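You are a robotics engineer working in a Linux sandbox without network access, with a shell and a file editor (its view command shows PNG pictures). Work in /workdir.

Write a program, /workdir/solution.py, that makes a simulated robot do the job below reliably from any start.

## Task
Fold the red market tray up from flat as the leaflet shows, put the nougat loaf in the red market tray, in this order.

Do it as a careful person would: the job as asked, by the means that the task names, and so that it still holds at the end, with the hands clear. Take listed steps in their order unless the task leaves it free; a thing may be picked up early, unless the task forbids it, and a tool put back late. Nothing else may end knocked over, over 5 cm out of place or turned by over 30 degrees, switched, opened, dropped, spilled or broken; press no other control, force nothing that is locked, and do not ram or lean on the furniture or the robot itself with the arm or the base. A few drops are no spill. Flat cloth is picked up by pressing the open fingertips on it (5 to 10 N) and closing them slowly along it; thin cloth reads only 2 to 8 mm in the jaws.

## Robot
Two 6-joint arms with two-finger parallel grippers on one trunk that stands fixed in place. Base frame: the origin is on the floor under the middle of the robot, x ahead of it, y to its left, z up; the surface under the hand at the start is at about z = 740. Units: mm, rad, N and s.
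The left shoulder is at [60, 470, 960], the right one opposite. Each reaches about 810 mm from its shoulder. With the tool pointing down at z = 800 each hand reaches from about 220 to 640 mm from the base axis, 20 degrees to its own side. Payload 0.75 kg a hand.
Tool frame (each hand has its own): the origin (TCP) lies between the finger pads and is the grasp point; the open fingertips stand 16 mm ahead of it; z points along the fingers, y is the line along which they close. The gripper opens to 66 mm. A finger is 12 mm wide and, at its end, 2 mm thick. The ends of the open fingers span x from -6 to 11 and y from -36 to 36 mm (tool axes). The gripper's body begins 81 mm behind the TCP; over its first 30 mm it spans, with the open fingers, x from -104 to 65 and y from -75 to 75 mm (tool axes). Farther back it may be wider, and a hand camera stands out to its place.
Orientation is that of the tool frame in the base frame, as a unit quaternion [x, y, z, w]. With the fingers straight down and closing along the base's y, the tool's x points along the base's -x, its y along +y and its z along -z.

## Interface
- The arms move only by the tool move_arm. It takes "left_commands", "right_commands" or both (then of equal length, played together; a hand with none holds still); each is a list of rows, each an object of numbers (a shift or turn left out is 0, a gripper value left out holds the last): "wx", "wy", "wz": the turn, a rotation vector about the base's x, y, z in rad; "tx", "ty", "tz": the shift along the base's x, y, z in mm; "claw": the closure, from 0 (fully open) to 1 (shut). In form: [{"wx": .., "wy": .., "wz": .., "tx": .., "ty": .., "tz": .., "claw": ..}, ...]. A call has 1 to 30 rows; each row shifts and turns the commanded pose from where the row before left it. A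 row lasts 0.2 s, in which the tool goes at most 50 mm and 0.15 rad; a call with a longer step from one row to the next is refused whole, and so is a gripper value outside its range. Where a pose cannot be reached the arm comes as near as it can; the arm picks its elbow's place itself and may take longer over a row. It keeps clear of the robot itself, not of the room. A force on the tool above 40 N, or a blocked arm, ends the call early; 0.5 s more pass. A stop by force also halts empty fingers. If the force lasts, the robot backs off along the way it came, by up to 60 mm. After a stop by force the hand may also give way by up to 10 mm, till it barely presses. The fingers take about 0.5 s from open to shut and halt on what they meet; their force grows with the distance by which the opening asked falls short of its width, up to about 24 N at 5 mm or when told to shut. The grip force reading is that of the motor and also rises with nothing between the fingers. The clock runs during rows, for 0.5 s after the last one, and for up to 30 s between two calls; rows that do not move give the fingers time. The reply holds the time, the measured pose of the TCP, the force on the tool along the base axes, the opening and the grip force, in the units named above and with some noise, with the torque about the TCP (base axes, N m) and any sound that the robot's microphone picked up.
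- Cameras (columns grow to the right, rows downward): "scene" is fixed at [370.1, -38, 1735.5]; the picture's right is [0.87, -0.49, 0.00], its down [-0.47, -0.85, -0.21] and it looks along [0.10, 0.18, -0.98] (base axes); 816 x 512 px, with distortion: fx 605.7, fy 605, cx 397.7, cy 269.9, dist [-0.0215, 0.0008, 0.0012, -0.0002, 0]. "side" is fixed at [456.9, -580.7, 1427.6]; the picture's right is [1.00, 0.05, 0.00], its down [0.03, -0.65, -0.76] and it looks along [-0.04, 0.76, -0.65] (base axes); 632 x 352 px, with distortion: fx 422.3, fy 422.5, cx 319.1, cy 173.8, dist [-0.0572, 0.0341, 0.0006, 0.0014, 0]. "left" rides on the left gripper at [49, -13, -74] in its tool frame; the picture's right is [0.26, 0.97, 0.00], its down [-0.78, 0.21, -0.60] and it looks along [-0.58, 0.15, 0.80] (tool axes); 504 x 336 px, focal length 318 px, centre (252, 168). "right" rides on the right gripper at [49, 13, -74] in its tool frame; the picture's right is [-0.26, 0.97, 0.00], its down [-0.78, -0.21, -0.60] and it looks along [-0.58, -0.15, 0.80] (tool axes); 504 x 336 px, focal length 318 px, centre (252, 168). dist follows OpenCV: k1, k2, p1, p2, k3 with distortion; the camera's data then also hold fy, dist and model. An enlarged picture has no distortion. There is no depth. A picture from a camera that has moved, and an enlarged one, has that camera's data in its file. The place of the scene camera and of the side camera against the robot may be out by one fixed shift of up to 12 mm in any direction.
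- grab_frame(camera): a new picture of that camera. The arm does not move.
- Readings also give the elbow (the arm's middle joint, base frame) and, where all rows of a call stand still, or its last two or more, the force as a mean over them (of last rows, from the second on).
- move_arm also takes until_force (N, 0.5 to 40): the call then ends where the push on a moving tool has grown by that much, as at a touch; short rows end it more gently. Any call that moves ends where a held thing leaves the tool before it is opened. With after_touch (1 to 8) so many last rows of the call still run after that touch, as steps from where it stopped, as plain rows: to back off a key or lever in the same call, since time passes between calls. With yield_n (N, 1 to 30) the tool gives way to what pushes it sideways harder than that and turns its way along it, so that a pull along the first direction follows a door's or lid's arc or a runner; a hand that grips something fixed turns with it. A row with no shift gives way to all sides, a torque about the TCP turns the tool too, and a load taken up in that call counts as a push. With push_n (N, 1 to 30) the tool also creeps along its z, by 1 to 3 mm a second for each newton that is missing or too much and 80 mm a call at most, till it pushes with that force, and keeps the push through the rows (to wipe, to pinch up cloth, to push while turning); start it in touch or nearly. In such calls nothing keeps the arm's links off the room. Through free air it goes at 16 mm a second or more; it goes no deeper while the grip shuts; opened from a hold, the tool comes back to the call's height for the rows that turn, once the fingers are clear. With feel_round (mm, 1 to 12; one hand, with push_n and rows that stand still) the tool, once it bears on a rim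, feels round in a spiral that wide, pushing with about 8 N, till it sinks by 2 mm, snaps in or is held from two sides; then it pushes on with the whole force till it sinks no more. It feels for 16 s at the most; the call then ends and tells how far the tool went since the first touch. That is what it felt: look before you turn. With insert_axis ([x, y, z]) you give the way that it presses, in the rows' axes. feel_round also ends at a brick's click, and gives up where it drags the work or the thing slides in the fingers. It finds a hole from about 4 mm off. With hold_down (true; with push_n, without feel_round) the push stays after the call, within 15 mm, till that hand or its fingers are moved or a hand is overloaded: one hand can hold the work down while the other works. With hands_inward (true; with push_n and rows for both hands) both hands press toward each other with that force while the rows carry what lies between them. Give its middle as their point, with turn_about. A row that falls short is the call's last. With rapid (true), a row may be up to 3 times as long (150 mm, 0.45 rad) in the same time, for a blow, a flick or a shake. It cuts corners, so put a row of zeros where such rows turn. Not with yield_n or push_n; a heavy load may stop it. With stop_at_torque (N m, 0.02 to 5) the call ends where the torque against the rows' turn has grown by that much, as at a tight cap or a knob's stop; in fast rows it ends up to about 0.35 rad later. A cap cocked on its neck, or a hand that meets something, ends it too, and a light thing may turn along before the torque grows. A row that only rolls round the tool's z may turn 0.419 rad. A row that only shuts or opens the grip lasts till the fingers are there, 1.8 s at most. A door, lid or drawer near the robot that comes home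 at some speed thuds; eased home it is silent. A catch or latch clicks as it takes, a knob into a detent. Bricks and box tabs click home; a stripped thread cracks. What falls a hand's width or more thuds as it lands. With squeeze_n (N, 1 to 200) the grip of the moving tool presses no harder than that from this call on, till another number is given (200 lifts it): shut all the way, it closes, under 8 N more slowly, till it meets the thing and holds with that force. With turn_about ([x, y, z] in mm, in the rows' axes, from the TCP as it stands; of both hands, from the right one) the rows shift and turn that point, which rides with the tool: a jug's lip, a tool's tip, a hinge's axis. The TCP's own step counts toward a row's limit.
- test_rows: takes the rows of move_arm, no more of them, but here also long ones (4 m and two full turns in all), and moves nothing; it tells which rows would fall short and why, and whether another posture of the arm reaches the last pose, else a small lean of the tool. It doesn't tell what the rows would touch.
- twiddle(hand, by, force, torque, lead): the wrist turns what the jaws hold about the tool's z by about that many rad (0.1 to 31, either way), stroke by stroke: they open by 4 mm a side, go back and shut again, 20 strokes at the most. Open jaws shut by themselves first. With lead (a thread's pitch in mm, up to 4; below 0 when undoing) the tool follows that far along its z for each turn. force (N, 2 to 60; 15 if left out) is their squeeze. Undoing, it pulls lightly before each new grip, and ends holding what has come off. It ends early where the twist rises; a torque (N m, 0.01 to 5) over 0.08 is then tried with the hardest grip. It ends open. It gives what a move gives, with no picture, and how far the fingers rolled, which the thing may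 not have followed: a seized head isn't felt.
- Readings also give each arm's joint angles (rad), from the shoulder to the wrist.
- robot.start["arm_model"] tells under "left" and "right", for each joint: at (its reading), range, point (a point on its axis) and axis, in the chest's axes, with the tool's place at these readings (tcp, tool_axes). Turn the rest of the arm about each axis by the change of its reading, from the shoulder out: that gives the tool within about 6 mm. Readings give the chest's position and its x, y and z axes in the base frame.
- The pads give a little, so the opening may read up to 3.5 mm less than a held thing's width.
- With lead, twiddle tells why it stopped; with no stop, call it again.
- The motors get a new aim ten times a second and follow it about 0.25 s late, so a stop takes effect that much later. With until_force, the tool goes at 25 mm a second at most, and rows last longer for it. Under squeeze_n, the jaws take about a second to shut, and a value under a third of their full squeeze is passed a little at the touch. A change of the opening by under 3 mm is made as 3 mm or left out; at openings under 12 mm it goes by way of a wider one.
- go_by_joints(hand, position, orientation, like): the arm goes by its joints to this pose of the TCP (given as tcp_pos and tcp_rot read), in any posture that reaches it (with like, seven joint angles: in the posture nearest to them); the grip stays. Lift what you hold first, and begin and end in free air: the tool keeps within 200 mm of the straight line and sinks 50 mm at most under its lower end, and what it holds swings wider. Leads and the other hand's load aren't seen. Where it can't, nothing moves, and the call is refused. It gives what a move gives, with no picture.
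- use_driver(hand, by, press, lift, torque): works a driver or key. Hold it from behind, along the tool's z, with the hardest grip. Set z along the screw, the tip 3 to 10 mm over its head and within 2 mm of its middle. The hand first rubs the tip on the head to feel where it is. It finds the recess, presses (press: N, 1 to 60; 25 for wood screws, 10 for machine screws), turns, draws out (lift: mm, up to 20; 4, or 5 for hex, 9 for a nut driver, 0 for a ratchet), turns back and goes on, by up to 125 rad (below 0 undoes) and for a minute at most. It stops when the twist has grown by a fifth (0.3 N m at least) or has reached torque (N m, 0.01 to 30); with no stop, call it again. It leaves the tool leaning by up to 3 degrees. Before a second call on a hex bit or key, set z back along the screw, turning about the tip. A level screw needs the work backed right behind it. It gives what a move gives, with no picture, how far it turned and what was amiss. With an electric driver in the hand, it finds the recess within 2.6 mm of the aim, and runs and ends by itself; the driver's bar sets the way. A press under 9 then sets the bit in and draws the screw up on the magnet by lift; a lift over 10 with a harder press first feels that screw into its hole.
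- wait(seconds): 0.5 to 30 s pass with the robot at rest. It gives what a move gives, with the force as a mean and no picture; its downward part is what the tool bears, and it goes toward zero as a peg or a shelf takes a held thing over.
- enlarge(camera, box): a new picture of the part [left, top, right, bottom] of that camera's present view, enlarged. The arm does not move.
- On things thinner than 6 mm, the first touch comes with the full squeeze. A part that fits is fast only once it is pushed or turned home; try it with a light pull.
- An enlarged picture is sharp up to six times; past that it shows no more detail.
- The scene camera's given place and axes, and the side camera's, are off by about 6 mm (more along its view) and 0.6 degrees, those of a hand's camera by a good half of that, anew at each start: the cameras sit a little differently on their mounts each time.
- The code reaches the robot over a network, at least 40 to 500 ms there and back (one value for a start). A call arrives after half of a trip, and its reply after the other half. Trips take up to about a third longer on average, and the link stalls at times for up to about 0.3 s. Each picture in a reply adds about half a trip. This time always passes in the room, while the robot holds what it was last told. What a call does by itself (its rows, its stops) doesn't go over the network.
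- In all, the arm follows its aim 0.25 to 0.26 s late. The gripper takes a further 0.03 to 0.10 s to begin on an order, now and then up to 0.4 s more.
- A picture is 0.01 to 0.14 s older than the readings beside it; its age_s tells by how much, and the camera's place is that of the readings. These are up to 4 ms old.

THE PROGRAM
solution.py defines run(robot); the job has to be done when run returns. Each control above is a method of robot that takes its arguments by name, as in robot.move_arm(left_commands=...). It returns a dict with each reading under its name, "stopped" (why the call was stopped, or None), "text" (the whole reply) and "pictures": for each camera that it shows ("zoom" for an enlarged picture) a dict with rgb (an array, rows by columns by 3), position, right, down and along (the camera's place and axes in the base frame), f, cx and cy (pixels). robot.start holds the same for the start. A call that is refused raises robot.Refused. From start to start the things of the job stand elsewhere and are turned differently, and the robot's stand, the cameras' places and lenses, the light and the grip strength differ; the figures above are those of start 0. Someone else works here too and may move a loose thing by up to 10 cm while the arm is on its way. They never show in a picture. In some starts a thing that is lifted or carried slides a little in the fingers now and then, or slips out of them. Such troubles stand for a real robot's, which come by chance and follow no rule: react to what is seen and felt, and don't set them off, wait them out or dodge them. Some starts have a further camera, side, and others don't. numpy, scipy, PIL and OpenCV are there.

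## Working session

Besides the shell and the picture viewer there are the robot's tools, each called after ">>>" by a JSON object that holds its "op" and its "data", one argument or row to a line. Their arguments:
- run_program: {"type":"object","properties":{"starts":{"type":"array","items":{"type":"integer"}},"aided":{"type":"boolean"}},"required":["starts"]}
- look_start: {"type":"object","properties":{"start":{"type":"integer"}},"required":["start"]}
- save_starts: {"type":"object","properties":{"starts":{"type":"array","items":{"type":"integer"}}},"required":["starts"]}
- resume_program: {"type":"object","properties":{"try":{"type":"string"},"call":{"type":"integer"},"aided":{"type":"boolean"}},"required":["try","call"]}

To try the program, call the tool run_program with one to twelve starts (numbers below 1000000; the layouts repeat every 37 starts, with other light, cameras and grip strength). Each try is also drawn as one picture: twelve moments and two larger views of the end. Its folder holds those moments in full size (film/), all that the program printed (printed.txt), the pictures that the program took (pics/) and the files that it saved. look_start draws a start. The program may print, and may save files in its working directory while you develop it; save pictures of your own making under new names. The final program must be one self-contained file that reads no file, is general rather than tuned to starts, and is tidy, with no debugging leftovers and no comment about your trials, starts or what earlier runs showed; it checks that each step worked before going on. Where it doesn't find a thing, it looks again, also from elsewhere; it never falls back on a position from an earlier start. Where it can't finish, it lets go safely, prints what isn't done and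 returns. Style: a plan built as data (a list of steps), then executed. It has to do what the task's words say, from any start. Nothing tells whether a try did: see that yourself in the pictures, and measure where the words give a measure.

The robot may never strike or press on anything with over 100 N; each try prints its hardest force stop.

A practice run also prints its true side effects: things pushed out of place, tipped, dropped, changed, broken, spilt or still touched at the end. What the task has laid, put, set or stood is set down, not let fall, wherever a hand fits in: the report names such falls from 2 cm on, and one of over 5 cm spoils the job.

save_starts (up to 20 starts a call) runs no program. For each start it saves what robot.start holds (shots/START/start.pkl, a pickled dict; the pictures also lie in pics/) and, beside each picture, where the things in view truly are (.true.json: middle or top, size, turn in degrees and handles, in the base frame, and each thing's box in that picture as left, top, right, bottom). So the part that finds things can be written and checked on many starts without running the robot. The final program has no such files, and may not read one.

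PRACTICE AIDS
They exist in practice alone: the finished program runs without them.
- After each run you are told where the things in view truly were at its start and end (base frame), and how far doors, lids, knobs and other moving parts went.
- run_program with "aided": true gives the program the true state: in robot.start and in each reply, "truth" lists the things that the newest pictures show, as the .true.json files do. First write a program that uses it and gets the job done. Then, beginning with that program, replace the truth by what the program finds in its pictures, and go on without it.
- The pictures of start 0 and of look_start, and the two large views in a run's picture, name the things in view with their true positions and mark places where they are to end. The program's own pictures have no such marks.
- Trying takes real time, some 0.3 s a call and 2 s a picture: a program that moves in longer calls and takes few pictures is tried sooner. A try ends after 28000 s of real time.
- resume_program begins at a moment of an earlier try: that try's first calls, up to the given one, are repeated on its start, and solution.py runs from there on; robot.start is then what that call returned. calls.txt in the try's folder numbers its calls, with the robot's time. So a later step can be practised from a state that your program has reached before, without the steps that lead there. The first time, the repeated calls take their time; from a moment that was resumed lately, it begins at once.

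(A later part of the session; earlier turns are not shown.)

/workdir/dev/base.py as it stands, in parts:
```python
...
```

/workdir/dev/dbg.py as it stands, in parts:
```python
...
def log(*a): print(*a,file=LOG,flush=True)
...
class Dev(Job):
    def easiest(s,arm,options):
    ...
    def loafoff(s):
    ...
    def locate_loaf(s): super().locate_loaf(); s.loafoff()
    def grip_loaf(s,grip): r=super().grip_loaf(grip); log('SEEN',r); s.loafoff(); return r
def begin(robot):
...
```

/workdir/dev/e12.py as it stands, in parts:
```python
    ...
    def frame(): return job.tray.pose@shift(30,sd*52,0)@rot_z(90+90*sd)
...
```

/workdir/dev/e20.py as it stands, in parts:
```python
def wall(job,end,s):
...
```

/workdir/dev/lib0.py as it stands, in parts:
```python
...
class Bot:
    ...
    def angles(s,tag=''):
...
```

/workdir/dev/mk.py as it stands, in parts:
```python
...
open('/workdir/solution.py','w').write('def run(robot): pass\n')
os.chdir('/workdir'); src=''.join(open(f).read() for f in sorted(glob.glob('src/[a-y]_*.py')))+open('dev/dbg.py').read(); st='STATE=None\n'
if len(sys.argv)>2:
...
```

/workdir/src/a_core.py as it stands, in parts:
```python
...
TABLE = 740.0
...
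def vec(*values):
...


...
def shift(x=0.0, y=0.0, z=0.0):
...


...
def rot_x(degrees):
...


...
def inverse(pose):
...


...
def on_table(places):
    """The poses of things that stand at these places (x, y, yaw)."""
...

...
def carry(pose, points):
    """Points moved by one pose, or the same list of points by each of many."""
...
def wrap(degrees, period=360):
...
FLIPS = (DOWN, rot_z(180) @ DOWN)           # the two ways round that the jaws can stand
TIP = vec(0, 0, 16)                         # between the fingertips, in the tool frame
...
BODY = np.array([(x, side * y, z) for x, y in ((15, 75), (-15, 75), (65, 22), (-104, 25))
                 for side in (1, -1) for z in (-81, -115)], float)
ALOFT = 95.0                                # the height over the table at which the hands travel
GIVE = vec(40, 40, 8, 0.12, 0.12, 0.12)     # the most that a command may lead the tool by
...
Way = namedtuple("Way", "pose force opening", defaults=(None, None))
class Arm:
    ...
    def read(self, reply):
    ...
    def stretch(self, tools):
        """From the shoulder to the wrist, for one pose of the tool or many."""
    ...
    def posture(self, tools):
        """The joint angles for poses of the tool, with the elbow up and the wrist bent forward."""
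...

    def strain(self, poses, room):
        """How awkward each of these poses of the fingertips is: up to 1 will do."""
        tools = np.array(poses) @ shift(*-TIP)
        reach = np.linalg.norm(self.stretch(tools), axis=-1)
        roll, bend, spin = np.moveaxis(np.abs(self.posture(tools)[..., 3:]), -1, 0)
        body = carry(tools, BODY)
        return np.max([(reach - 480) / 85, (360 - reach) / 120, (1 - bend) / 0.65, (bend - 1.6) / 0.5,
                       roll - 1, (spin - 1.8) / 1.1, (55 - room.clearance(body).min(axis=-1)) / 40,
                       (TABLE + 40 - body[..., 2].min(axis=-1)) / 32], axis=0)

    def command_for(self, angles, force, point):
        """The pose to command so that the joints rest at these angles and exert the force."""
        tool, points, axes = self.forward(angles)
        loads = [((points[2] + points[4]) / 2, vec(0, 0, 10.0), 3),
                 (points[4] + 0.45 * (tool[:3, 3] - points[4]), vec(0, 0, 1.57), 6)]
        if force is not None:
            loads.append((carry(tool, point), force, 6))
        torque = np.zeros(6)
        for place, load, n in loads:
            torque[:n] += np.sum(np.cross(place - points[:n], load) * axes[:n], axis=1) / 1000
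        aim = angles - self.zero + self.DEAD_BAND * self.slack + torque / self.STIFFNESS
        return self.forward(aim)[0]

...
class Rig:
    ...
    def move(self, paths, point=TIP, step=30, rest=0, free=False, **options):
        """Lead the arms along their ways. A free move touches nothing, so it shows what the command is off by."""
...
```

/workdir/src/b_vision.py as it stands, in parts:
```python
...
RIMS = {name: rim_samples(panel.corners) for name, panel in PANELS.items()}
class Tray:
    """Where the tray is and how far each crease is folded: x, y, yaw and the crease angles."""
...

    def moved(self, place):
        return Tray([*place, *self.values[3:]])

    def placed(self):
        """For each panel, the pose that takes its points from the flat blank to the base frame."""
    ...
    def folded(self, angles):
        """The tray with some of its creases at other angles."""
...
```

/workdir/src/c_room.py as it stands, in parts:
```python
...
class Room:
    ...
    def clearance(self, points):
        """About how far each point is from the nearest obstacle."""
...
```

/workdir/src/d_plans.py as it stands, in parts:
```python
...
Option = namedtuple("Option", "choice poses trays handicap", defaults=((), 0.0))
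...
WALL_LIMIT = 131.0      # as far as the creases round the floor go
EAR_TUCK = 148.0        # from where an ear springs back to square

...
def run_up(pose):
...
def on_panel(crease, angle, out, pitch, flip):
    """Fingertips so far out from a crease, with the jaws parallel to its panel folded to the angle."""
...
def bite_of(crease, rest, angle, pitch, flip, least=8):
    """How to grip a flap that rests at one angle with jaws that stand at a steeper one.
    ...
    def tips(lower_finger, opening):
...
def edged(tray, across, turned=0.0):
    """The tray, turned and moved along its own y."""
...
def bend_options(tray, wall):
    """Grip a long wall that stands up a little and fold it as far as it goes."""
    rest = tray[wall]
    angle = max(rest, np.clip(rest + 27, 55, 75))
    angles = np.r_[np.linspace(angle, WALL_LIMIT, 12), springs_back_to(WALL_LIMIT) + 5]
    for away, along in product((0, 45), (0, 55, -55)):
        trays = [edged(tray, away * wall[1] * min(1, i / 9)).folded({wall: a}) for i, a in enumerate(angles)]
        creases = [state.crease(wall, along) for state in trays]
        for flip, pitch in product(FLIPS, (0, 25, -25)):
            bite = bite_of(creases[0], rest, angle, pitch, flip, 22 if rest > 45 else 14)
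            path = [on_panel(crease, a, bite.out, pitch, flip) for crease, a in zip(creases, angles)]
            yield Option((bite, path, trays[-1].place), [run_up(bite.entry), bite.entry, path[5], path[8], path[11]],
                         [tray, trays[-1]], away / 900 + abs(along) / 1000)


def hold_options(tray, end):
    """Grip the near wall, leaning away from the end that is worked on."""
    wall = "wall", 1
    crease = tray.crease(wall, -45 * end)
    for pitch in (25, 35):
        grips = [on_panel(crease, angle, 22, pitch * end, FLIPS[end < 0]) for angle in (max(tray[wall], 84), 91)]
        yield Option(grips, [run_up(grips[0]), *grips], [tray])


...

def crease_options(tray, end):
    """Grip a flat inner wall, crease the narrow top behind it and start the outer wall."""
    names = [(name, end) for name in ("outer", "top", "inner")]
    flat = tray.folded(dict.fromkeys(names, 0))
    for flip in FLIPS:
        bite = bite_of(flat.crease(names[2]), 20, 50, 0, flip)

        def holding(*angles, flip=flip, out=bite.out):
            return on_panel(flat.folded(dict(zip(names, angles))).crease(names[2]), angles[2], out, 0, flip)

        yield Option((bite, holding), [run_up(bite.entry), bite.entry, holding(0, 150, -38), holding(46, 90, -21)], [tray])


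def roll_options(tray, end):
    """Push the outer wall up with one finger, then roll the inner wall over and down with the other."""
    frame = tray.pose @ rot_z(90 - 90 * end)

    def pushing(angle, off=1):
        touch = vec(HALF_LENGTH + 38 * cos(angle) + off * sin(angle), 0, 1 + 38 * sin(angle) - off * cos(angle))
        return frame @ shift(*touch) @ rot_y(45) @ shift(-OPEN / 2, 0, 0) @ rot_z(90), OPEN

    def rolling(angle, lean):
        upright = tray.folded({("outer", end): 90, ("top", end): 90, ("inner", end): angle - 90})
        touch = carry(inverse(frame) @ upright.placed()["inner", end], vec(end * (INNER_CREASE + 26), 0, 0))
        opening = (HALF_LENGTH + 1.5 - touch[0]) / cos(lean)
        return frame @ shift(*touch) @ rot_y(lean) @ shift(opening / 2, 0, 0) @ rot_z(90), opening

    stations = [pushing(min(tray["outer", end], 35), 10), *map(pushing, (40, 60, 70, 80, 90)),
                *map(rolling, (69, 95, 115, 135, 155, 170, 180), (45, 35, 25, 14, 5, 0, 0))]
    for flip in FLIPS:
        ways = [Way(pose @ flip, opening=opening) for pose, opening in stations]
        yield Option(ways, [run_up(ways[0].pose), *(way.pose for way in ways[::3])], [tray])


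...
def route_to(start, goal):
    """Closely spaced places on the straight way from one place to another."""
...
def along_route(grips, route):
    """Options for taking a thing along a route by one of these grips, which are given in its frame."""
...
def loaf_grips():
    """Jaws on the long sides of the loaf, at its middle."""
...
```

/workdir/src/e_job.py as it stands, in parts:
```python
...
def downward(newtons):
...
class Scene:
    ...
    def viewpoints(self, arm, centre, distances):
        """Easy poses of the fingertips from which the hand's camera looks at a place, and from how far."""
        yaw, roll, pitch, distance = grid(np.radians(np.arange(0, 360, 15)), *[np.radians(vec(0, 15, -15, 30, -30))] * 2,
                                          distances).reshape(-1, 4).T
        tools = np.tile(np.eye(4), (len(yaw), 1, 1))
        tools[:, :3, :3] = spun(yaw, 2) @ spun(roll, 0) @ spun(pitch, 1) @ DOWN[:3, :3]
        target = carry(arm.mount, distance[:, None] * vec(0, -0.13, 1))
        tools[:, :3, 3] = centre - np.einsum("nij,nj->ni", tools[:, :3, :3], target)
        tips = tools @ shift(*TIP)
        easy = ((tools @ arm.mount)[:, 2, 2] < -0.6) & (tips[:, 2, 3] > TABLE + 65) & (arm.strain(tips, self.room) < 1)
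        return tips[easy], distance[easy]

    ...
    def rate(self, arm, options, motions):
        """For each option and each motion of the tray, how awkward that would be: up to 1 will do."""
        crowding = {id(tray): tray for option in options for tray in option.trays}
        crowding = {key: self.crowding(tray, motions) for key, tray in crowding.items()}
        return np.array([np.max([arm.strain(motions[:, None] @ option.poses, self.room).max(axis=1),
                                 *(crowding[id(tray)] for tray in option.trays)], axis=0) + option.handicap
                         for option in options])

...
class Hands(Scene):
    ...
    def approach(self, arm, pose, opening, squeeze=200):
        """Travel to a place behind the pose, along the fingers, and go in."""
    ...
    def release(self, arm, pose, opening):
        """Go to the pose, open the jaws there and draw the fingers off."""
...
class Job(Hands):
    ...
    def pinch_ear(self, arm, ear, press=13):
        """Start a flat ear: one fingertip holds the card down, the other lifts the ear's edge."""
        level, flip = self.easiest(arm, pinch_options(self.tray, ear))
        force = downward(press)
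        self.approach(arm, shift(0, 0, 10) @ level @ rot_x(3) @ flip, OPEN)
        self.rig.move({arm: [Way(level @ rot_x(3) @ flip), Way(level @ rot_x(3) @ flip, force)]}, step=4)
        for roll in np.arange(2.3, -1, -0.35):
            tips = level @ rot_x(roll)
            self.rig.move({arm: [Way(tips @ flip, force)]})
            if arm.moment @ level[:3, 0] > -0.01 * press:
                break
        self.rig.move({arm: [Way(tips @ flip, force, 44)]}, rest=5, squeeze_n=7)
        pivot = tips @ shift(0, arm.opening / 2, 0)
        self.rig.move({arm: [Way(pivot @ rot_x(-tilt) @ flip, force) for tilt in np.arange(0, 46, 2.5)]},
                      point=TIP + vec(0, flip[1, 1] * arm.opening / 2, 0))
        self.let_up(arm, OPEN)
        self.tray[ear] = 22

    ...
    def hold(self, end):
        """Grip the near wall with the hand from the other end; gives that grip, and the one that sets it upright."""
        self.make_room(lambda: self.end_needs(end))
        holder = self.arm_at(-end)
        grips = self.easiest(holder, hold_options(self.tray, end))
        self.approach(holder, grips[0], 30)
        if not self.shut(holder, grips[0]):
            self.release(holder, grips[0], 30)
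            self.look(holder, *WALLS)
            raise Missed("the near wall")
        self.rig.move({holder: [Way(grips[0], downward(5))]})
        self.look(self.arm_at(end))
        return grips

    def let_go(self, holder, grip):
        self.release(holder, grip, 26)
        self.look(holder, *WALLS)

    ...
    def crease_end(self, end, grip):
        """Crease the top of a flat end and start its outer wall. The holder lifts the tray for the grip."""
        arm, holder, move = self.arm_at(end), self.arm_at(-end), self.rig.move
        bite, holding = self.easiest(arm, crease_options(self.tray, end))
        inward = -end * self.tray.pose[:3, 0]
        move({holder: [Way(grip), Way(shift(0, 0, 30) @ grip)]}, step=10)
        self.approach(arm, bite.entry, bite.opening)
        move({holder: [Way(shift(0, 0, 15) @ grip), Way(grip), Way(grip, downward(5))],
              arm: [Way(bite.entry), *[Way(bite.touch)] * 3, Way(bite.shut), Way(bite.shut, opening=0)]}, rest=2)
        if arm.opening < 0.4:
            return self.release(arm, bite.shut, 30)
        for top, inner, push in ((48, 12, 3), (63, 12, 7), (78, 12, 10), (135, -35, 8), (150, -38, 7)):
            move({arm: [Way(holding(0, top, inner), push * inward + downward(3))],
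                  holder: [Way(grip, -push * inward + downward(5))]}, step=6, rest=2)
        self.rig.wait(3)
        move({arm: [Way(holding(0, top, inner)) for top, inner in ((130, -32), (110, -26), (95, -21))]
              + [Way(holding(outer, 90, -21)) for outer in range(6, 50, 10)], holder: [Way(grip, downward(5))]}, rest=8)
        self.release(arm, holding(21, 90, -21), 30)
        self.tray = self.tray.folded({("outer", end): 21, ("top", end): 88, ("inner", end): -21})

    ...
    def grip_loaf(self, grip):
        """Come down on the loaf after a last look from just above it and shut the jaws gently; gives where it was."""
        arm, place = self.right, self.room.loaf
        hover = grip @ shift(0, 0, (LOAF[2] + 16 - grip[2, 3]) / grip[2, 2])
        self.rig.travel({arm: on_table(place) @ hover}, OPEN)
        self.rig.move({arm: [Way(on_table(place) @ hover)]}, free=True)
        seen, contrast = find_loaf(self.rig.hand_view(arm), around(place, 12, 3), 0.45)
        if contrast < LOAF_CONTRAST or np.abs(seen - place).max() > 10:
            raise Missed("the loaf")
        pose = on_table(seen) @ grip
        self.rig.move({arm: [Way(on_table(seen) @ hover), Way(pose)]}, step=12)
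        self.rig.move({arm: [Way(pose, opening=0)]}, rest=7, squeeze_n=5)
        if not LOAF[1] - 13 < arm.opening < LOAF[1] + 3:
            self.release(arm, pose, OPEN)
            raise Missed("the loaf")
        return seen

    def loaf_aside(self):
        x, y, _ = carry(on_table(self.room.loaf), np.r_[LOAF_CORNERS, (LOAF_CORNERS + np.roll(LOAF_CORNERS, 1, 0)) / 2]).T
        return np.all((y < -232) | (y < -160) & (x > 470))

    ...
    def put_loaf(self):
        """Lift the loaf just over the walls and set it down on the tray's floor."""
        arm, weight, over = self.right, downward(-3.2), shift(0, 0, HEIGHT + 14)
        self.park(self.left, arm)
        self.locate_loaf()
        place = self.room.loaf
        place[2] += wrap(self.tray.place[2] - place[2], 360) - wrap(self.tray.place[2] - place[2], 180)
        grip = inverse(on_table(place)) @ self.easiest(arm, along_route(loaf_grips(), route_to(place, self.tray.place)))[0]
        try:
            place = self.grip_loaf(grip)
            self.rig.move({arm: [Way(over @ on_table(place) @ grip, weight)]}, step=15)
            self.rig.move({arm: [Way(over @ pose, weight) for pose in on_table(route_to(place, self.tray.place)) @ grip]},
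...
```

```bash
cd /workdir && cat > dev/q11.py <<'E'
exec(open('dev/base.py').read())
from scipy.spatial.distance import cdist
G={'rail':np.array([(x,y,-81) for x in(-15,15) for y in np.linspace(-75,75,16)]),'big':np.array([(x,y,-81) for x in np.linspace(-104,-15,10) for y in(-24,0,24)]),'cam':np.array([(x,y,-81) for x in np.linspace(15,65,6) for y in(-22,0,22)])}
for tray,wall in((Tray([471,298,77]+[0]*12).folded({('wall',1):34,('wall',-1):77}),('wall',1)),(Tray([429,307,78]+[0]*12).folded({('wall',1):77,('wall',-1):61}),('wall',-1))):
  for i,o in enumerate(bend_options(tray,wall)):
    if i>=24: break
    bite,path,place=o.choice; t=tray.moved(place) ; other=('wall',-wall[1]); P=t.placed(); pts=np.concatenate([carry(P[n],RIMS[n][0][:,1]) for n in (other,('ear',1,other[1]),('ear',-1,other[1]))])
    print(i,round(bite.out),{k:[int(cdist(carry(p@shift(*-TIP),g),pts).min()) for p in path[8:12]] for k,g in G.items()},round(carry(path[11]@shift(*-TIP),BODY)[:,2].min()-740)) if i<12 or i==19 else 0
E
python3 dev/q11.py
```

```text
0 18 {'rail': [32, 20, 12, 5], 'big': [70, 58, 45, 32], 'cam': [72, 59, 47, 34]} 38
1 22 {'rail': [22, 9, 2, 6], 'big': [64, 54, 43, 32], 'cam': [73, 60, 47, 34]} 30
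2 22 {'rail': [22, 9, 2, 6], 'big': [71, 58, 45, 32], 'cam': [66, 56, 45, 34]} 30
3 18 {'rail': [32, 20, 12, 5], 'big': [70, 58, 45, 32], 'cam': [72, 59, 47, 34]} 38
4 22 {'rail': [22, 9, 2, 6], 'big': [71, 58, 45, 32], 'cam': [66, 56, 45, 34]} 30
5 22 {'rail': [22, 9, 2, 6], 'big': [64, 54, 43, 32], 'cam': [73, 60, 47, 34]} 30
6 18 {'rail': [32, 20, 12, 5], 'big': [70, 58, 45, 32], 'cam': [72, 59, 46, 34]} 38
7 22 {'rail': [22, 9, 2, 6], 'big': [64, 54, 43, 32], 'cam': [73, 60, 47, 34]} 30
8 22 {'rail': [25, 12, 5, 4], 'big': [71, 58, 45, 32], 'cam': [69, 58, 46, 35]} 30
9 18 {'rail': [32, 20, 12, 5], 'big': [70, 58, 45, 32], 'cam': [72, 59, 46, 34]} 38
10 22 {'rail': [22, 9, 2, 6], 'big': [71, 58, 45, 32], 'cam': [66, 56, 45, 34]} 30
11 22 {'rail': [25, 12, 5, 4], 'big': [67, 56, 44, 33], 'cam': [73, 60, 47, 34]} 30
19 22 {'rail': [21, 9, 2, 6], 'big': [59, 54, 43, 32], 'cam': [69, 60, 47, 34]} 30
0 25 {'rail': [31, 23, 17, 12], 'big': [66, 55, 44, 33], 'cam': [67, 57, 46, 35]} 44
1 28 {'rail': [20, 11, 5, 1], 'big': [58, 50, 41, 31], 'cam': [68, 57, 46, 36]} 35
2 28 {'rail': [20, 11, 5, 0], 'big': [66, 55, 45, 34], 'cam': [60, 52, 43, 33]} 35
3 25 {'rail': [31, 23, 17, 12], 'big': [66, 55, 44, 33], 'cam': [67, 57, 46, 35]} 44
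4 28 {'rail': [20, 11, 5, 1], 'big': [66, 55, 45, 34], 'cam': [60, 52, 43, 33]} 35
5 28 {'rail': [20, 11, 5, 0], 'big': [58, 50, 41, 31], 'cam': [68, 57, 46, 36]} 35
6 25 {'rail': [31, 23, 17, 12], 'big': [66, 55, 44, 33], 'cam': [67, 57, 46, 35]} 44
7 28 {'rail': [23, 14, 8, 3], 'big': [62, 52, 43, 33], 'cam': [68, 57, 46, 36]} 35
8 28 {'rail': [20, 12, 5, 1], 'big': [66, 55, 45, 34], 'cam': [60, 52, 43, 33]} 35
9 25 {'rail': [31, 23, 17, 12], 'big': [66, 55, 44, 33], 'cam': [67, 57, 46, 35]} 44
10 28 {'rail': [23, 14, 8, 3], 'big': [66, 55, 45, 34], 'cam': [64, 54, 45, 35]} 35
11 28 {'rail': [20, 12, 5, 1], 'big': [58, 50, 41, 31], 'cam': [68, 57, 46, 36]} 35
19 28 {'rail': [21, 11, 5, 1], 'big': [54, 50, 41, 31], 'cam': [65, 57, 46, 36]} 35
```

```bash
cd /workdir && python3 - <<'E'
def sub(f,a,b,n=1):
    s=open(f).read(); assert s.count(a)>=1,(f,a); open(f,'w').write(s.replace(a,b) if n==0 else s.replace(a,b,n))
open('dev/sub.py','w').write('''def sub(f,a,b):
    f='/workdir/src/'+f if '/' not in f else f
    import glob; f=glob.glob(f+'*')[0]; s=open(f).read(); assert s.count(a)==1,(f,s.count(a),a); open(f,'w').write(s.replace(a,b))
def between(f,a,b,new):
    import glob; f=glob.glob('/workdir/src/'+f+'*')[0]; s=open(f).read(); i=s.index(a); j=s.index(b,i+1) if b else len(s); open(f,'w').write(s[:i]+new+s[j:])
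''')
exec(open('dev/sub.py').read())
between('a_','    def strain(self','    def command_for','''    def strain(self, poses, room):
        """How awkward it is to take the fingertips through a row of poses, or each of many rows: up to 1 will do."""
        tools = np.array(poses) @ shift(*-TIP)
        reach = np.linalg.norm(self.stretch(tools), axis=-1)
        roll, bend, spin = np.moveaxis(self.posture(tools)[..., 3:], -1, 0)
        body, fingers = carry(tools, BODY), carry(tools, FINGERS)
        return np.max([(reach - 480) / 85, (360 - reach) / 120, (1 - bend) / 0.65, (bend - 1.6) / 0.5,
                       np.abs(roll) - 1, (np.abs(np.unwrap(spin)) - 1.8) / 1.1,
                       (55 - room.clearance(body).min(axis=-1)) / 40, (40 - room.clearance(fingers).min(axis=-1)) / 40,
                       (TABLE + 40 - body[..., 2].min(axis=-1)) / 32], axis=(0, -1))

''')
sub('a_','ALOFT = 95.0','FINGERS = vec((0, 38, 16), (0, -38, 16))    # the outer sides of the open fingertips\nALOFT = 95.0')
sub('e_','arm.strain(tips, self.room) < 1','arm.strain(tips[:, None], self.room) < 1')
sub('e_','''[arm.strain(motions[:, None] @ option.poses, self.room).max(axis=1),''','''[arm.strain(motions[:, None] @ option.poses, self.room),''')
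# pinch: ease the press on
sub('e_','''[Way(level @ rot_x(3) @ flip), Way(level @ rot_x(3) @ flip, force)]}, step=4)''','''[Way(level @ rot_x(3) @ flip, force * share) for share in (0, 0, 0.3, 0.6, 1)]}, step=3)''')
# second wall
between('d_','    for away, along in product((0, 45), (0, 55, -55)):','def hold_options','''    facing = tray["wall", -wall[1]] > 45        # the gripper's rail then has to pass over the other wall
    for away, along in product((0, 45), (0, 55, -55)):
        trays = [edged(tray, away * wall[1] * min(1, i / 9)).folded({wall: a}) for i, a in enumerate(angles)]
        creases = [state.crease(wall, along) for state in trays]
        for flip, pitch in product(FLIPS, (0, 10, -10) if facing else (0, 25, -25)):
            bite = bite_of(creases[0], rest, angle, pitch, flip, 24 if facing or rest > 45 else 14)
            path = [on_panel(crease, a, bite.out, pitch, flip) for crease, a in zip(creases, angles)]
            yield Option((bite, path, trays[-1].place), [run_up(bite.entry), bite.entry, path[5], path[8], path[11]],
                         [tray, trays[-1]], away / 900 + abs(along) / 1000 + facing * abs(pitch) / 100)


''')
between('d_','def crease_options','def roll_options','''def crease_options(tray, end):
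    """Grip the inner wall of an open end, crease the narrow top behind it and start the outer wall."""
    names = [(name, end) for name in ("outer", "top", "inner")]
    rest = max(DROOP, sum(tray[name] for name in names))
    crease = tray.folded(dict.fromkeys(names, 0)).crease(names[2])
    crease[:3, 3] = tray.crease(names[2])[:3, 3]
    for flip in FLIPS:
        bite = bite_of(crease, rest, max(rest, 50), 0, flip, 8 if rest == DROOP else 22)

        def holding(*angles, flip=flip, out=bite.out):
            return on_panel(tray.folded(dict(zip(names, angles))).crease(names[2]), angles[2], out, 0, flip)

        yield Option((bite, holding), [run_up(bite.entry), bite.entry, holding(0, 78, 12), holding(0, 150, -38),
                                       holding(46, 90, -21)], [tray])


''')
sub('d_','EAR_TUCK = ','DROOP = 20.0            # the slope at which a flat end is gripped while the tray is lifted\nEAR_TUCK = ')
sub('e_','''        move({holder: [Way(grip), Way(shift(0, 0, 30) @ grip)]}, step=10)
        self.approach(arm, bite.entry, bite.opening)
        move({holder: [Way(shift(0, 0, 15) @ grip), Way(grip), Way(grip, downward(5))],''','''        lift = 30 * (self.tray.slope(end) < DROOP)
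        move({holder: [Way(grip), Way(shift(0, 0, lift) @ grip)]}, step=10)
        self.approach(arm, bite.entry, bite.opening)
        move({holder: [Way(shift(0, 0, lift / 2) @ grip), Way(grip), Way(grip, downward(5))],''')
sub('d_','max(DROOP, sum(tray[name] for name in names))','max(DROOP, tray.slope(end))')
sub('b_','''    def moved(self, place):''','''    def slope(self, end):
        """How far the inner wall of an end has come round from lying flat: 270 when it is home."""
        return self["outer", end] + self["top", end] + self["inner", end]

    def moved(self, place):''')
sub('e_','''        self.rig.move({holder: [Way(grips[0], downward(5))]})
''','''        self.rig.move({holder: [Way(grips[0], downward(5))]})
        self.tray["wall", 1] = max(self.tray["wall", 1], 84)
''')
sub('e_','''        self.release(holder, grip, 26)
''','''        self.release(holder, grip, 26)
''')
# loaf
sub('e_','return np.all((y < -232) | (y < -160) & (x > 470))','return np.all((y < -222) | (y < -160) & (x > 530))')
sub('e_','''        arm, place = self.right, self.room.loaf
        goal = vec(512, -245, place[2] + wrap(90 - place[2], 180))
        grip = inverse(on_table(place)) @ self.easiest(arm, along_route(loaf_grips(), route_to(place, goal)))[0]
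        try:
            path = on_table(route_to(self.grip_loaf(grip), goal)) @ grip
''','''        arm, goal = self.right, vec(545, -262, 0)
        try:
            place, grip = self.grip_loaf(goal)
            path = on_table(route_to(place, goal)) @ grip
''')
between('e_','    def grip_loaf(','        hover = ','''    def grip_loaf(self, goal):
        """Take a last look at the loaf from just above it, come down and shut the jaws gently.

        Gives where it was, turned as near to the goal as its symmetry allows, and the grip in its frame."""
        arm, place, self.room.loaf = self.right, self.room.loaf, None
        place[2] = goal[2] + wrap(place[2] - goal[2], 180)
        grip = inverse(on_table(place)) @ self.easiest(arm, along_route(loaf_grips(), route_to(place, goal)))[0]
''')
sub('e_','        return seen\n','        return seen, grip\n')
sub('e_','''        place = self.room.loaf
        place[2] += wrap(self.tray.place[2] - place[2], 360) - wrap(self.tray.place[2] - place[2], 180)
        grip = inverse(on_table(place)) @ self.easiest(arm, along_route(loaf_grips(), route_to(place, self.tray.place)))[0]
        try:
            place = self.grip_loaf(grip)
''','''        try:
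            place, grip = self.grip_loaf(self.tray.place)
''')
sub('dev/dbg.py',"r=super().grip_loaf(grip); log('SEEN',r); s.loafoff(); return r","r=super().grip_loaf(grip); log('SEEN',r[0]); return r")
E
cat dev/q6.py; python3 dev/mk.py 'CHEAT=True; job.off=[.4,-2.5,-.2]; play(job,6)' 055 s5
```

```text
exec(open('/workdir/dev/base.py').read())
import time,sys
R=json.load(open('dev/rooms.json'))
class Rb: pass
def job_for(k):
    r=Rb(); r.start=start(k); j=Job(r); j.room.leaflet=np.array(R[str(k)]['leaflet']); j.room.near_edge=min(R[str(k)]['edge'],312) if k not in(32,33) else 255
    t=things(k)['red market tray']; j.tray=Tray([*t['centre'][:2],t['yaw']%180]+[0]*12); j.room.loaf=vec(512,-245,90); return j
def dry(k):
    j=job_for(k); t0=time.time(); out=['%2d yaw %3d'%(k,j.tray.place[2])]
    def mv(goal): j.tray=j.tray.moved(goal); out.append('->(%d,%d,%d)'%tuple(goal))
    j.move_tray=mv; j.look=lambda *a:None
    def op(name,opts,ch):
        o=list(opts); r=j.rate(j.left,o,np.eye(4)[None])[:,0]; i=np.maximum(r,.75).argmin(); out.append('%s%.2f'%(name,r[i]-o[i].handicap))
        if not name.startswith('P'): j.tray=j.tray.moved(o[i].choice[2])
        j.tray=j.tray.folded(ch)
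    j.pinch_ear=lambda a,e:op('P%+d%+d '%e[1:],pinch_options(j.tray,e),{e:24})
    j.lift_wall=lambda a,e:op('L',lift_options(j.tray,e),{('wall',e[2]):30})
    j.bend_wall=lambda a,w:op('B',bend_options(j.tray,w),{w:77})
    while j.walls_up()<2: j.raise_wall()
    for e in(-1,1): j.make_room(lambda:j.end_needs(e)); out.append('E%.2f'%j.strain_at(j.tray.place,j.end_needs(e)))
    print(*out,'%.0fs'%(time.time()-t0),flush=True)
if __name__=='__main__':
    for k in eval(sys.argv[1]): dry(k)
runs/055_start0/s5.state 245
```

>>> {"op": "resume_program", "data": {
  "try": "055_start0",
  "call": 245,
  "aided": true
}}

```text
start 0: the program ran to its end; ended at 1231 s after 196 calls; force stops 2, the hardest at 50 N; side effects: none; picture: runs/056_start0/film.png
truly, at the start (base frame, mm): red market tray middle [428.0, 219.0, 741.0], turned 83.0 degrees; nougat loaf middle [447.0, -132.0, 757.0], turned -13.0 degrees; red market tray inside top [424.0, 219.0, 742.0], turned 83.0 degrees; red market tray left inner wall middle [408.0, 54.0, 741.0], turned to -0.0 degrees (shut 90.0, open 0.0); red market tray left wall top middle [411.0, 80.0, 741.0], turned to -0.0 degrees (shut 90.0, open 0.0); red market tray right back ear middle [368.0, 338.0, 741.0], turned to 0.0 degrees (shut 90.0, open 0.0); red market tray back wall middle [353.0, 228.0, 741.0], turned to -0.0 degrees (shut 90.0, open 0.0); red market tray left outer wall middle [414.0, 105.0, 741.0], turned to 0.0 degrees (shut 90.0, open 0.0); red market tray left back ear middle [341.0, 118.0, 741.0], turned to 0.0 degrees (shut 90.0, open 0.0); red market tray right outer wall middle [442.0, 332.0, 741.0], turned to 0.0 degrees (shut 90.0, open 0.0); red market tray right wall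 top middle [445.0, 358.0, 741.0], turned to -0.0 degrees (shut 90.0, open 0.0); red market tray right inner wall middle [448.0, 383.0, 741.0], turned to -0.0 degrees (shut 90.0, open 0.0); red market tray left front ear middle [488.0, 100.0, 741.0], turned to -0.0 degrees (shut 90.0, open 0.0); red market tray right front ear middle [515.0, 320.0, 741.0], turned to 0.0 degrees (shut 90.0, open 0.0); red market tray front wall middle [503.0, 210.0, 741.0], turned to -0.0 degrees (shut 90.0, open 0.0)
truly, at the end (base frame, mm): red market tray middle [384.0, 165.0, 741.0], turned 88.0 degrees; nougat loaf middle [510.0, -241.0, 757.0], turned -90.0 degrees; red market tray inside top [380.0, 165.0, 742.0], turned 88.0 degrees; red market tray right wall top middle [387.0, 286.0, 780.0], turned to 29.0 degrees (shut 90.0, open 0.0); red market tray right inner wall middle [387.0, 265.0, 792.0], turned to 76.1 degrees (shut 90.0, open 0.0); red market tray left inner wall middle [379.0, 0.0, 742.0], turned to -0.0 degrees (shut 90.0, open 0.0); red market tray right back ear middle [351.0, 257.0, 768.0], turned to 82.9 degrees (shut 90.0, open 0.0); red market tray left back ear middle [345.0, 76.0, 768.0], turned to 84.0 degrees (shut 90.0, open 0.0); red market tray right outer wall middle [387.0, 271.0, 760.0], turned to 51.4 degrees (shut 90.0, open 0.0); red market tray left wall top middle [380.0, 25.0, 742.0], turned to 0.5 degrees (shut 90.0, open 0.0); red market tray left front ear middle [417.0, 74.0, 768.0], turned to 84.5 degrees (shut 90.0, open 0.0); red market tray right front ear middle [422.0, 255.0, 768.0], turned to 84.5 degrees (shut 90.0, open 0.0); red market tray left outer wall middle [381.0, 51.0, 741.0], turned to 0.8 degrees (shut 90.0,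 open 0.0); red market tray back wall middle [326.0, 167.0, 764.0], turned to 75.7 degrees (shut 90.0, open 0.0); red market tray front wall middle [442.0, 164.0, 764.0], turned to 76.1 degrees (shut 90.0, open 0.0)
truly, parts that move: red market tray left inner wall turns from 90 (shut) to 0 (open) degrees: -0 at the start, -0.1 to -0 on the way, -0 at the end; red market tray left wall top turns from 90 (shut) to 0 (open) degrees: -0 at the start, -0.1 to 1.2 on the way, 0.5 at the end; red market tray right back ear turns from 90 (shut) to 0 (open) degrees: 0 at the start, 0 to 142.1 on the way, 82.9 at the end; red market tray back wall turns from 90 (shut) to 0 (open) degrees: -0 at the start, -0.1 to 129.5 on the way, 75.7 at the end; red market tray left outer wall turns from 90 (shut) to 0 (open) degrees: 0 at the start, 0 to 1.3 on the way, 0.8 at the end; red market tray left back ear turns from 90 (shut) to 0 (open) degrees: 0 at the start, -1.2 to 145.1 on the way, 84 at the end; red market tray right outer wall turns from 90 (shut) to 0 (open) degrees: 0 at the start, -5.7 to 90.5 on the way, 51.4 at the end; red market tray right wall top turns from 90 (shut) to 0 (open) degrees: -0 at the start, -0.9 to 54.4 on the way, 29 at the end
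FAILED close the left end
```

```bash
cd /workdir && dev/C 056 . 175 | head -130
```

```text
runs/056_start0/
#### STEP 6 close the left end
 * hold right option 0 strain 0.67
   247 travel<approach  r e[-1,-1,-1] r[0,0,0] F[-5,4,1] w30.0 | @406,92/90 w+=76 e++=83 e-+=84 w-=76 e+-=84 e--=85 loaf510,-241,757/-90
   250 shut<hold  r e[1,-1,0] r[0,0,0] F[-3,1,1] w1.0 | w+=84
   251 hold<close_end  r e[1,-1,0] r[0,0,0] F[-2,1,7] w1.0 | @408,92/90
LOOK 254 @407,92/90 w+=84 e++=83 e-+=84 w-=77 e+-=85 e--=85
   off [-0.4 -0.2  0.1] 
 * crease_end left option 1 strain 0.38
   255 crease_end<close_end  r e[0,0,-4] r[0,0,0] F[1,0,-4] w1.0 | @405,90/90 w+=70 tilt14
   256 travel<approach  l e[0,-1,1] r[0,0,0] F[1,-1,2] w33.6 | @405,92/90 w+=68 tilt16
   257 approach<crease_end  l e[0,1,1] r[0,0,0] F[0,-2,1] w33.6 |  tilt16
   258 approach<crease_end  l e[2,0,0] r[0,0,0] F[3,6,7] w33.6 |  tilt17
   259 crease_end<close_end  r e[-1,1,0] r[0,0,0] F[0,0,10] w1.0 l e[7,-5,2] r[0,0,1] F[4,0,7] w7.4 | @405,90/90 w+=84 t+=4 i+=12
   260 crease_end<close_end  l e[6,-7,4] r[-1,1,1] F[12,7,18] w1.0 r e[-1,1,-1] r[0,0,0] F[-5,0,12] w1.0 | t+=-1 i+=59
   261 crease_end<close_end  l e[-7,-6,6] r[0,3,2] F[12,0,9] w4.3 r e[0,1,0] r[1,0,-1] F[-14,1,12] w1.0 | t+=1 i+=91
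   262 crease_end<close_end  l e[-13,-1,0] r[0,4,2] F[17,0,4] w7.4 r e[3,5,0] r[1,-1,-1] F[-20,2,11] w1.0 | @401,94/90 w+=85 t+=8 i+=112
   263 crease_end<close_end  l e[-8,0,-2] r[1,4,2] F[16,0,4] w7.4 r e[5,6,0] r[1,-1,-1] F[-12,0,10] w1.0 | i+=121
   264 crease_end<close_end  l e[-5,1,-4] r[1,3,2] F[16,-1,4] w6.7 r e[5,6,0] r[1,-1,0] F[-11,0,11] w1.0 | e+-=89 i+=129
   266 crease_end<close_end  l e[9,-4,0] r[0,-1,0] F[8,6,2] w1.2 r e[2,6,0] r[0,0,0] F[0,2,10] w1.0 | @402,92/89 w+=84 e+-=85 o+=35 t+=3 i+=80
   267 release<crease_end  l e[1,0,-1] r[0,0,0] F[-1,0,-3] w30.0 | o+=12 i+=75
LOOK 270 @401,93/89 w+=85 e++=83 e-+=84 w-=77 e+-=84 e--=85 o+=7 t+=87 i+=-11
   off [-0.9  0.3  0.3] o+-5 t++86 i+-86
   271 release<let_go  r e[-1,0,-2] r[0,0,0] F[6,-5,-3] w25.9 | w+=76
LOOK 275 @402,95/90 w+=77 e++=83 e-+=84 w-=77 e+-=85 e--=85 o+=12 t+=2 i+=76 o-=2
   off [ 0.4  1.1 -0. ] 
 * hold right option 0 strain 0.68
   280 shut<hold  r e[0,0,0] r[0,0,0] F[-4,2,2] w1.0 | w+=83
   281 hold<close_end  r e[0,0,0] r[0,0,0] F[-3,2,6] w1.0 | 
LOOK 284 @401,94/90 w+=84 e++=83 e-+=84 w-=77 e+-=84 e--=84 o+=11 i+=75
   off [-0.8  0.1  0.2] 
 * crease_end left option 0 strain 0.70
   285 crease_end<close_end  r e[1,0,1] r[0,0,0] F[-3,1,2] w1.0 | @402,94/90
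   289 crease_end<close_end  r e[0,0,0] r[0,0,0] F[-2,1,7] w1.0 l e[3,-1,-1] r[0,0,0] F[-3,-6,0] w1.0 | o+=14 t+=-1
   TEXT 290 left hand out of reach, approached as far as the arm can: row 4 (row 4: joint 6 at its end (1 is at the shoulder); short by 6.0 mm and 0.087 rad)
   290 crease_end<close_end  l e[-3,1,-4] r[1,-13,1] F[4,-8,0] w1.2 r e[1,0,0] r[0,0,0] F[-9,2,9] w1.0 | o+=0
   291 crease_end<close_end  l e[-5,-3,5] r[1,-12,2] F[17,5,4] w2.4 r e[3,2,0] r[1,-1,-1] F[-15,1,10] w1.0 | @401,94/88 o+=13 t+=1 i+=80
   292 crease_end<close_end  l e[-8,-6,8] r[1,-10,3] F[24,2,8] w5.8 r e[3,3,0] r[1,-1,-2] F[-20,1,10] w1.0 | w+=85 o+=20 t+=5 i+=89
   293 crease_end<close_end  l e[-4,-6,7] r[1,-11,2] F[22,4,8] w6.2 r e[4,3,0] r[1,-1,-2] F[-17,3,12] w1.0 | t+=7 i+=100
   294 crease_end<close_end  l e[-2,-6,6] r[1,-11,3] F[24,4,8] w6.5 r e[4,3,0] r[1,-1,-2] F[-13,-1,12] w1.0 | t+=9 i+=110
   296 crease_end<close_end  l e[-8,0,7] r[-1,-13,0] F[6,6,1] w1.0 r e[2,3,0] r[0,0,-1] F[0,1,7] w1.2 | w+=87 e++=86 o+=64 t+=1 i+=63 tilt3
   297 release<crease_end  l e[-7,-2,5] r[0,-13,1] F[0,0,-4] w30.0 | w+=84 e++=83 o+=31 i+=70
LOOK 300 @401,94/88 w+=84 e++=83 e-+=84 w-=77 e+-=84 e--=85 o+=29 t+=73 i+=-6
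   off [-0.8  0.5 -0.1] t++72 i+-76
 * roll_end left option 1 strain 0.47
   304 follow<roll_end  l e[1,2,-1] r[0,0,0] F[0,1,-4] w66.0 | o+=40
   305 follow<roll_end  l e[3,1,-3] r[0,0,0] F[0,1,-5] w66.0 | o+=56
   306 follow<roll_end  l e[3,0,-3] r[0,0,0] F[1,1,-5] w66.0 | o+=60
   307 roll_end<close_end  r e[-1,2,0] r[-1,0,0] F[-4,4,6] w1.0 | @401,92/89 w+=90 e++=88
   308 follow<roll_end  l e[3,0,-2] r[0,-1,0] F[1,0,-5] w66.0 | o+=64
   309 follow<roll_end  l e[2,-1,0] r[0,0,0] F[2,-1,-3] w66.0 | o+=71
   310 follow<roll_end  l e[4,-2,0] r[0,0,1] F[2,2,1] w66.0 | o+=77
   311 follow<roll_end  l e[4,-1,-1] r[0,0,0] F[3,5,1] w66.0 | e++=89 e+-=89 o+=88
   312 follow<roll_end  l e[2,-1,-1] r[0,0,0] F[0,-1,1] w42.0 | @403,90/88 i+=82
   313 follow<roll_end  l e[3,1,-1] r[0,0,0] F[1,2,1] w39.4 | o+=85 t+=4 i+=103
   314 follow<roll_end  l e[2,0,0] r[0,0,0] F[1,2,0] w32.9 | o+=88 i+=115
   315 follow<roll_end  l e[-1,-1,2] r[0,0,0] F[1,4,3] w25.9 | o+=90 t+=8 i+=125
   316 follow<roll_end  l e[-1,0,2] r[0,0,0] F[-1,1,4] w26.2 | t+=10
   317 follow<roll_end  l e[-3,0,4] r[0,0,0] F[2,5,7] w19.4 | t+=29 i+=120
   318 follow<roll_end  l e[-4,1,5] r[0,0,0] F[0,3,10] w18.7 | t+=31
   319 follow<roll_end  l e[-5,1,5] r[-1,0,0] F[2,6,10] w12.7 | t+=42
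   TEXT 320 stopped in row 1 (left hand): the held thing left the tool; the commanded pose is now the measured one
   320 follow<roll_end  l e[0,0,0] r[0,0,0] F[1,1,0] w8.4 | @402,92/90 w-=79 t+=52 i+=122
   321 follow<roll_end  l e[-6,2,4] r[0,0,0] F[-2,2,2] w8.4 | 
   322 roll_end<close_end  l e[-1,0,-1] r[0,0,0] F[2,3,-2] w5.5 | w-=81 t+=54 i+=125
   323 roll_end<close_end  l e[-2,0,0] r[0,0,0] F[0,0,-1] w13.9 | t+=47 i+=123
   324 roll_end<close_end  l e[-1,0,0] r[0,0,0] F[1,1,0] w6.2 | t+=54 i+=125
   325 roll_end<close_end  l e[-2,0,0] r[0,0,0] F[0,1,-1] w14.4 | t+=47 i+=122
   326 roll_end<close_end  l e[-1,-1,0] r[0,0,0] F[0,1,0] w5.8 | t+=54 i+=125
   327 roll_end<close_end  l e[-2,0,0] r[0,0,0] F[-2,-2,0] w13.9 | t+=47 i+=122
   328 roll_end<close_end  l e[-1,-1,0] r[0,0,0] F[-1,-2,1] w5.8 | t+=54 i+=125
   329 roll_end<close_end  l e[-2,-1,0] r[0,0,0] F[-2,-1,0] w13.9 | t+=47 i+=122
   330 release<roll_end  l e[-5,-4,5] r[-1,0,0] F[0,0,-3] w19.9 | e++=87 w-=76 e+-=85 o+=52 t+=29 i+=76
LOOK 333 @400,103/90 w+=91 e++=90 e-+=84 w-=77 e+-=90 e--=85 o+=67 t+=74 i+=94 o-=2
   off [-2.  10.8  0.4] e+-+5 o++16 t++46 i++18
   334 release<let_go  r e[4,-3,11] r[-1,-1,-1] F[6,-4,-2] w25.9 | @403,94/90 w+=76 e++=83
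LOOK 338 @403,96/90 w+=78 e++=87 e-+=84 w-=77 e+-=85 e--=85 o+=51 t+=30 i+=76
   off [-0.5  1.8 -0.3] e+++5
 * to [374. 160.  90.]
 * move_tray left option 0 strain 0.66
   342 shut<slide  l e[-2,0,-1] r[0,0,0] F[2,2,3] w1.0 | 
   343 slide<move_tray  l e[-1,1,-1] r[0,0,0] F[-4,-3,-3] w1.0 | @373,160/90
   344 release<slide  l e[-1,0,-1] r[0,0,0] F[-4,-2,-3] w30.0 | 
LOOK 347 @373,160/90 w+=77 e++=83 e-+=84 w-=77 e+-=85 e--=85 o+=51 t+=29 i+=76
   off [-0.4 -1.5 -0.1] 
 * hold right option 1 strain 0.86
   352 shut<hold  r e[-1,0,0] r[0,0,0] F[-6,4,2] w1.0 | w+=84
   353 hold<close_end  r e[-1,0,0] r[0,1,0] F[-2,1,6] w1.0 | 
LOOK 356 @374,161/90 w+=84 e++=83 e-+=84 w-=77 e+-=85 e--=85 o+=50 t+=29 i+=76
   off [-0.4 -0.4 -0.1] 
 * roll_end left option 1 strain 0.63
   360 follow<roll_end  l e[0,-1,1] r[0,0,0] F[0,0,-3] w66.0 | 
   361 follow<roll_end  l e[0,-1,0] r[0,-1,0] F[1,0,-4] w66.0 | o+=60
   362 roll_end<close_end  r e[-1,0,0] r[-1,1,1] F[-4,4,7] w1.0 | w+=90 e++=88
   363 follow<roll_end  l e[0,-2,1] r[0,0,0] F[0,-1,-4] w66.0 | o+=72
   364 follow<roll_end  l e[1,-4,2] r[-1,0,0] F[0,-1,-3] w66.0 | e+-=87 o+=81
   365 follow<roll_end  l e[1,-3,1] r[0,0,0] F[2,1,2] w66.0 | 
   366 follow<roll_end  l e[2,-1,-1] r[0,0,0] F[3,2,0] w66.0 | e++=90 e+-=92 o+=90
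   367 follow<roll_end  l e[3,-2,0] r[0,0,0] F[2,1,-5] w66.0 | 
   368 follow<roll_end  l e[2,-1,0] r[0,0,0] F[1,-1,2] w42.0 | @377,158/88 e+-=89 o+=88
   369 follow<roll_end  l e[1,-1,0] r[0,0,0] F[1,2,-4] w39.1 | 
   370 follow<roll_end  l e[1,-1,0] r[0,0,0] F[1,1,0] w33.4 | t+=34 i+=88
   371 follow<roll_end  l e[0,-1,0] r[0,0,-1] F[3,4,2] w26.9 | i+=104
   TEXT 372 stopped in row 2 (left hand): the held thing left the tool; the commanded pose is now the measured one
   372 follow<roll_end  l e[0,0,0] r[0,0,0] F[1,2,3] w19.2 | t+=38 i+=113
   373 follow<roll_end  l e[-2,-1,2] r[0,0,0] F[-1,-2,5] w19.0 | 
   374 follow<roll_end  l e[-3,-2,4] r[-1,0,0] F[2,5,1] w13.2 | @379,160/89 t+=43 i+=119
   375 follow<roll_end  l e[-5,-3,6] r[-1,1,-1] F[2,5,3] w13.0 | w-=78
   376 follow<roll_end  l e[-6,-3,7] r[-1,1,0] F[2,4,5] w12.2 | t+=46
   TEXT 377 stopped in row 1 (left hand): the held thing left the tool; the commanded pose is now the measured one
   377 follow<roll_end  l e[0,0,0] r[0,0,0] F[-1,1,1] w8.6 | o+=90 t+=49 i+=125
   378 follow<roll_end  l e[-7,-4,7] r[-1,1,-1] F[-3,0,9] w5.5 | w-=80 t+=53 i+=126
   379 roll_end<close_end  l e[-2,-2,1] r[0,0,0] F[1,2,1] w6.0 | 
   380 roll_end<close_end  l e[-3,-2,2] r[0,0,0] F[2,4,0] w13.9 | t+=46 i+=121
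   381 roll_end<close_end  l e[-2,-3,2] r[0,0,0] F[1,2,0] w6.2 | t+=53 i+=125
   382 roll_end<close_end  l e[-3,-3,2] r[0,0,0] F[0,1,1] w14.4 | t+=47 i+=121
   383 roll_end<close_end  l e[-2,-4,2] r[0,0,0] F[1,2,0] w5.8 | @381,158/89 t+=54 i+=125
   384 roll_end<close_end  l e[-3,-4,2] r[0,1,0] F[0,1,2] w13.9 | t+=46 i+=121
   385 roll_end<close_end  l e[-2,-4,2] r[0,0,0] F[1,1,1] w6.0 | t+=53 i+=125
   386 roll_end<close_end  l e[-3,-4,2] r[0,0,0] F[0,2,2] w14.2 | t+=47 i+=121
   387 release<roll_end  l e[-4,-4,4] r[-1,1,0] F[0,0,-4] w20.2 | @379,160/90 e++=87 w-=76 e+-=85 o+=52 t+=29 i+=76
LOOK 390 @379,170/89 w+=93 e++=90 e-+=84 w-=79 e+-=90 e--=84 o+=65 t+=76 i+=94
   off [-0.3  9.3 -0.7] e+-+5 o++13 t++47 i++18
   391 release<let_go  r e[5,-7,13] r[0,-1,-1] F[7,-4,-3] w25.9 | @379,162/89 w+=76 e++=83
LOOK 395 @379,163/89 w+=77 e++=87 e-+=84 w-=77 e+-=85 e--=85 o+=50 t+=29 i+=76
   off [-0.5  0.5 -0.1] e+++4
 * hold right option 1 strain 0.86
   400 shut<hold  r e[0,-1,1] r[-1,0,0] F[-3,2,3] w1.0 | @382,162/89 w+=83
   401 hold<close_end  r e[0,0,0] r[-1,0,0] F[-4,2,6] w1.0 | 
LOOK 404 @381,162/89 w+=83 e++=83 e-+=84 w-=77 e+-=85 e--=85 o+=51 t+=29 i+=76
```

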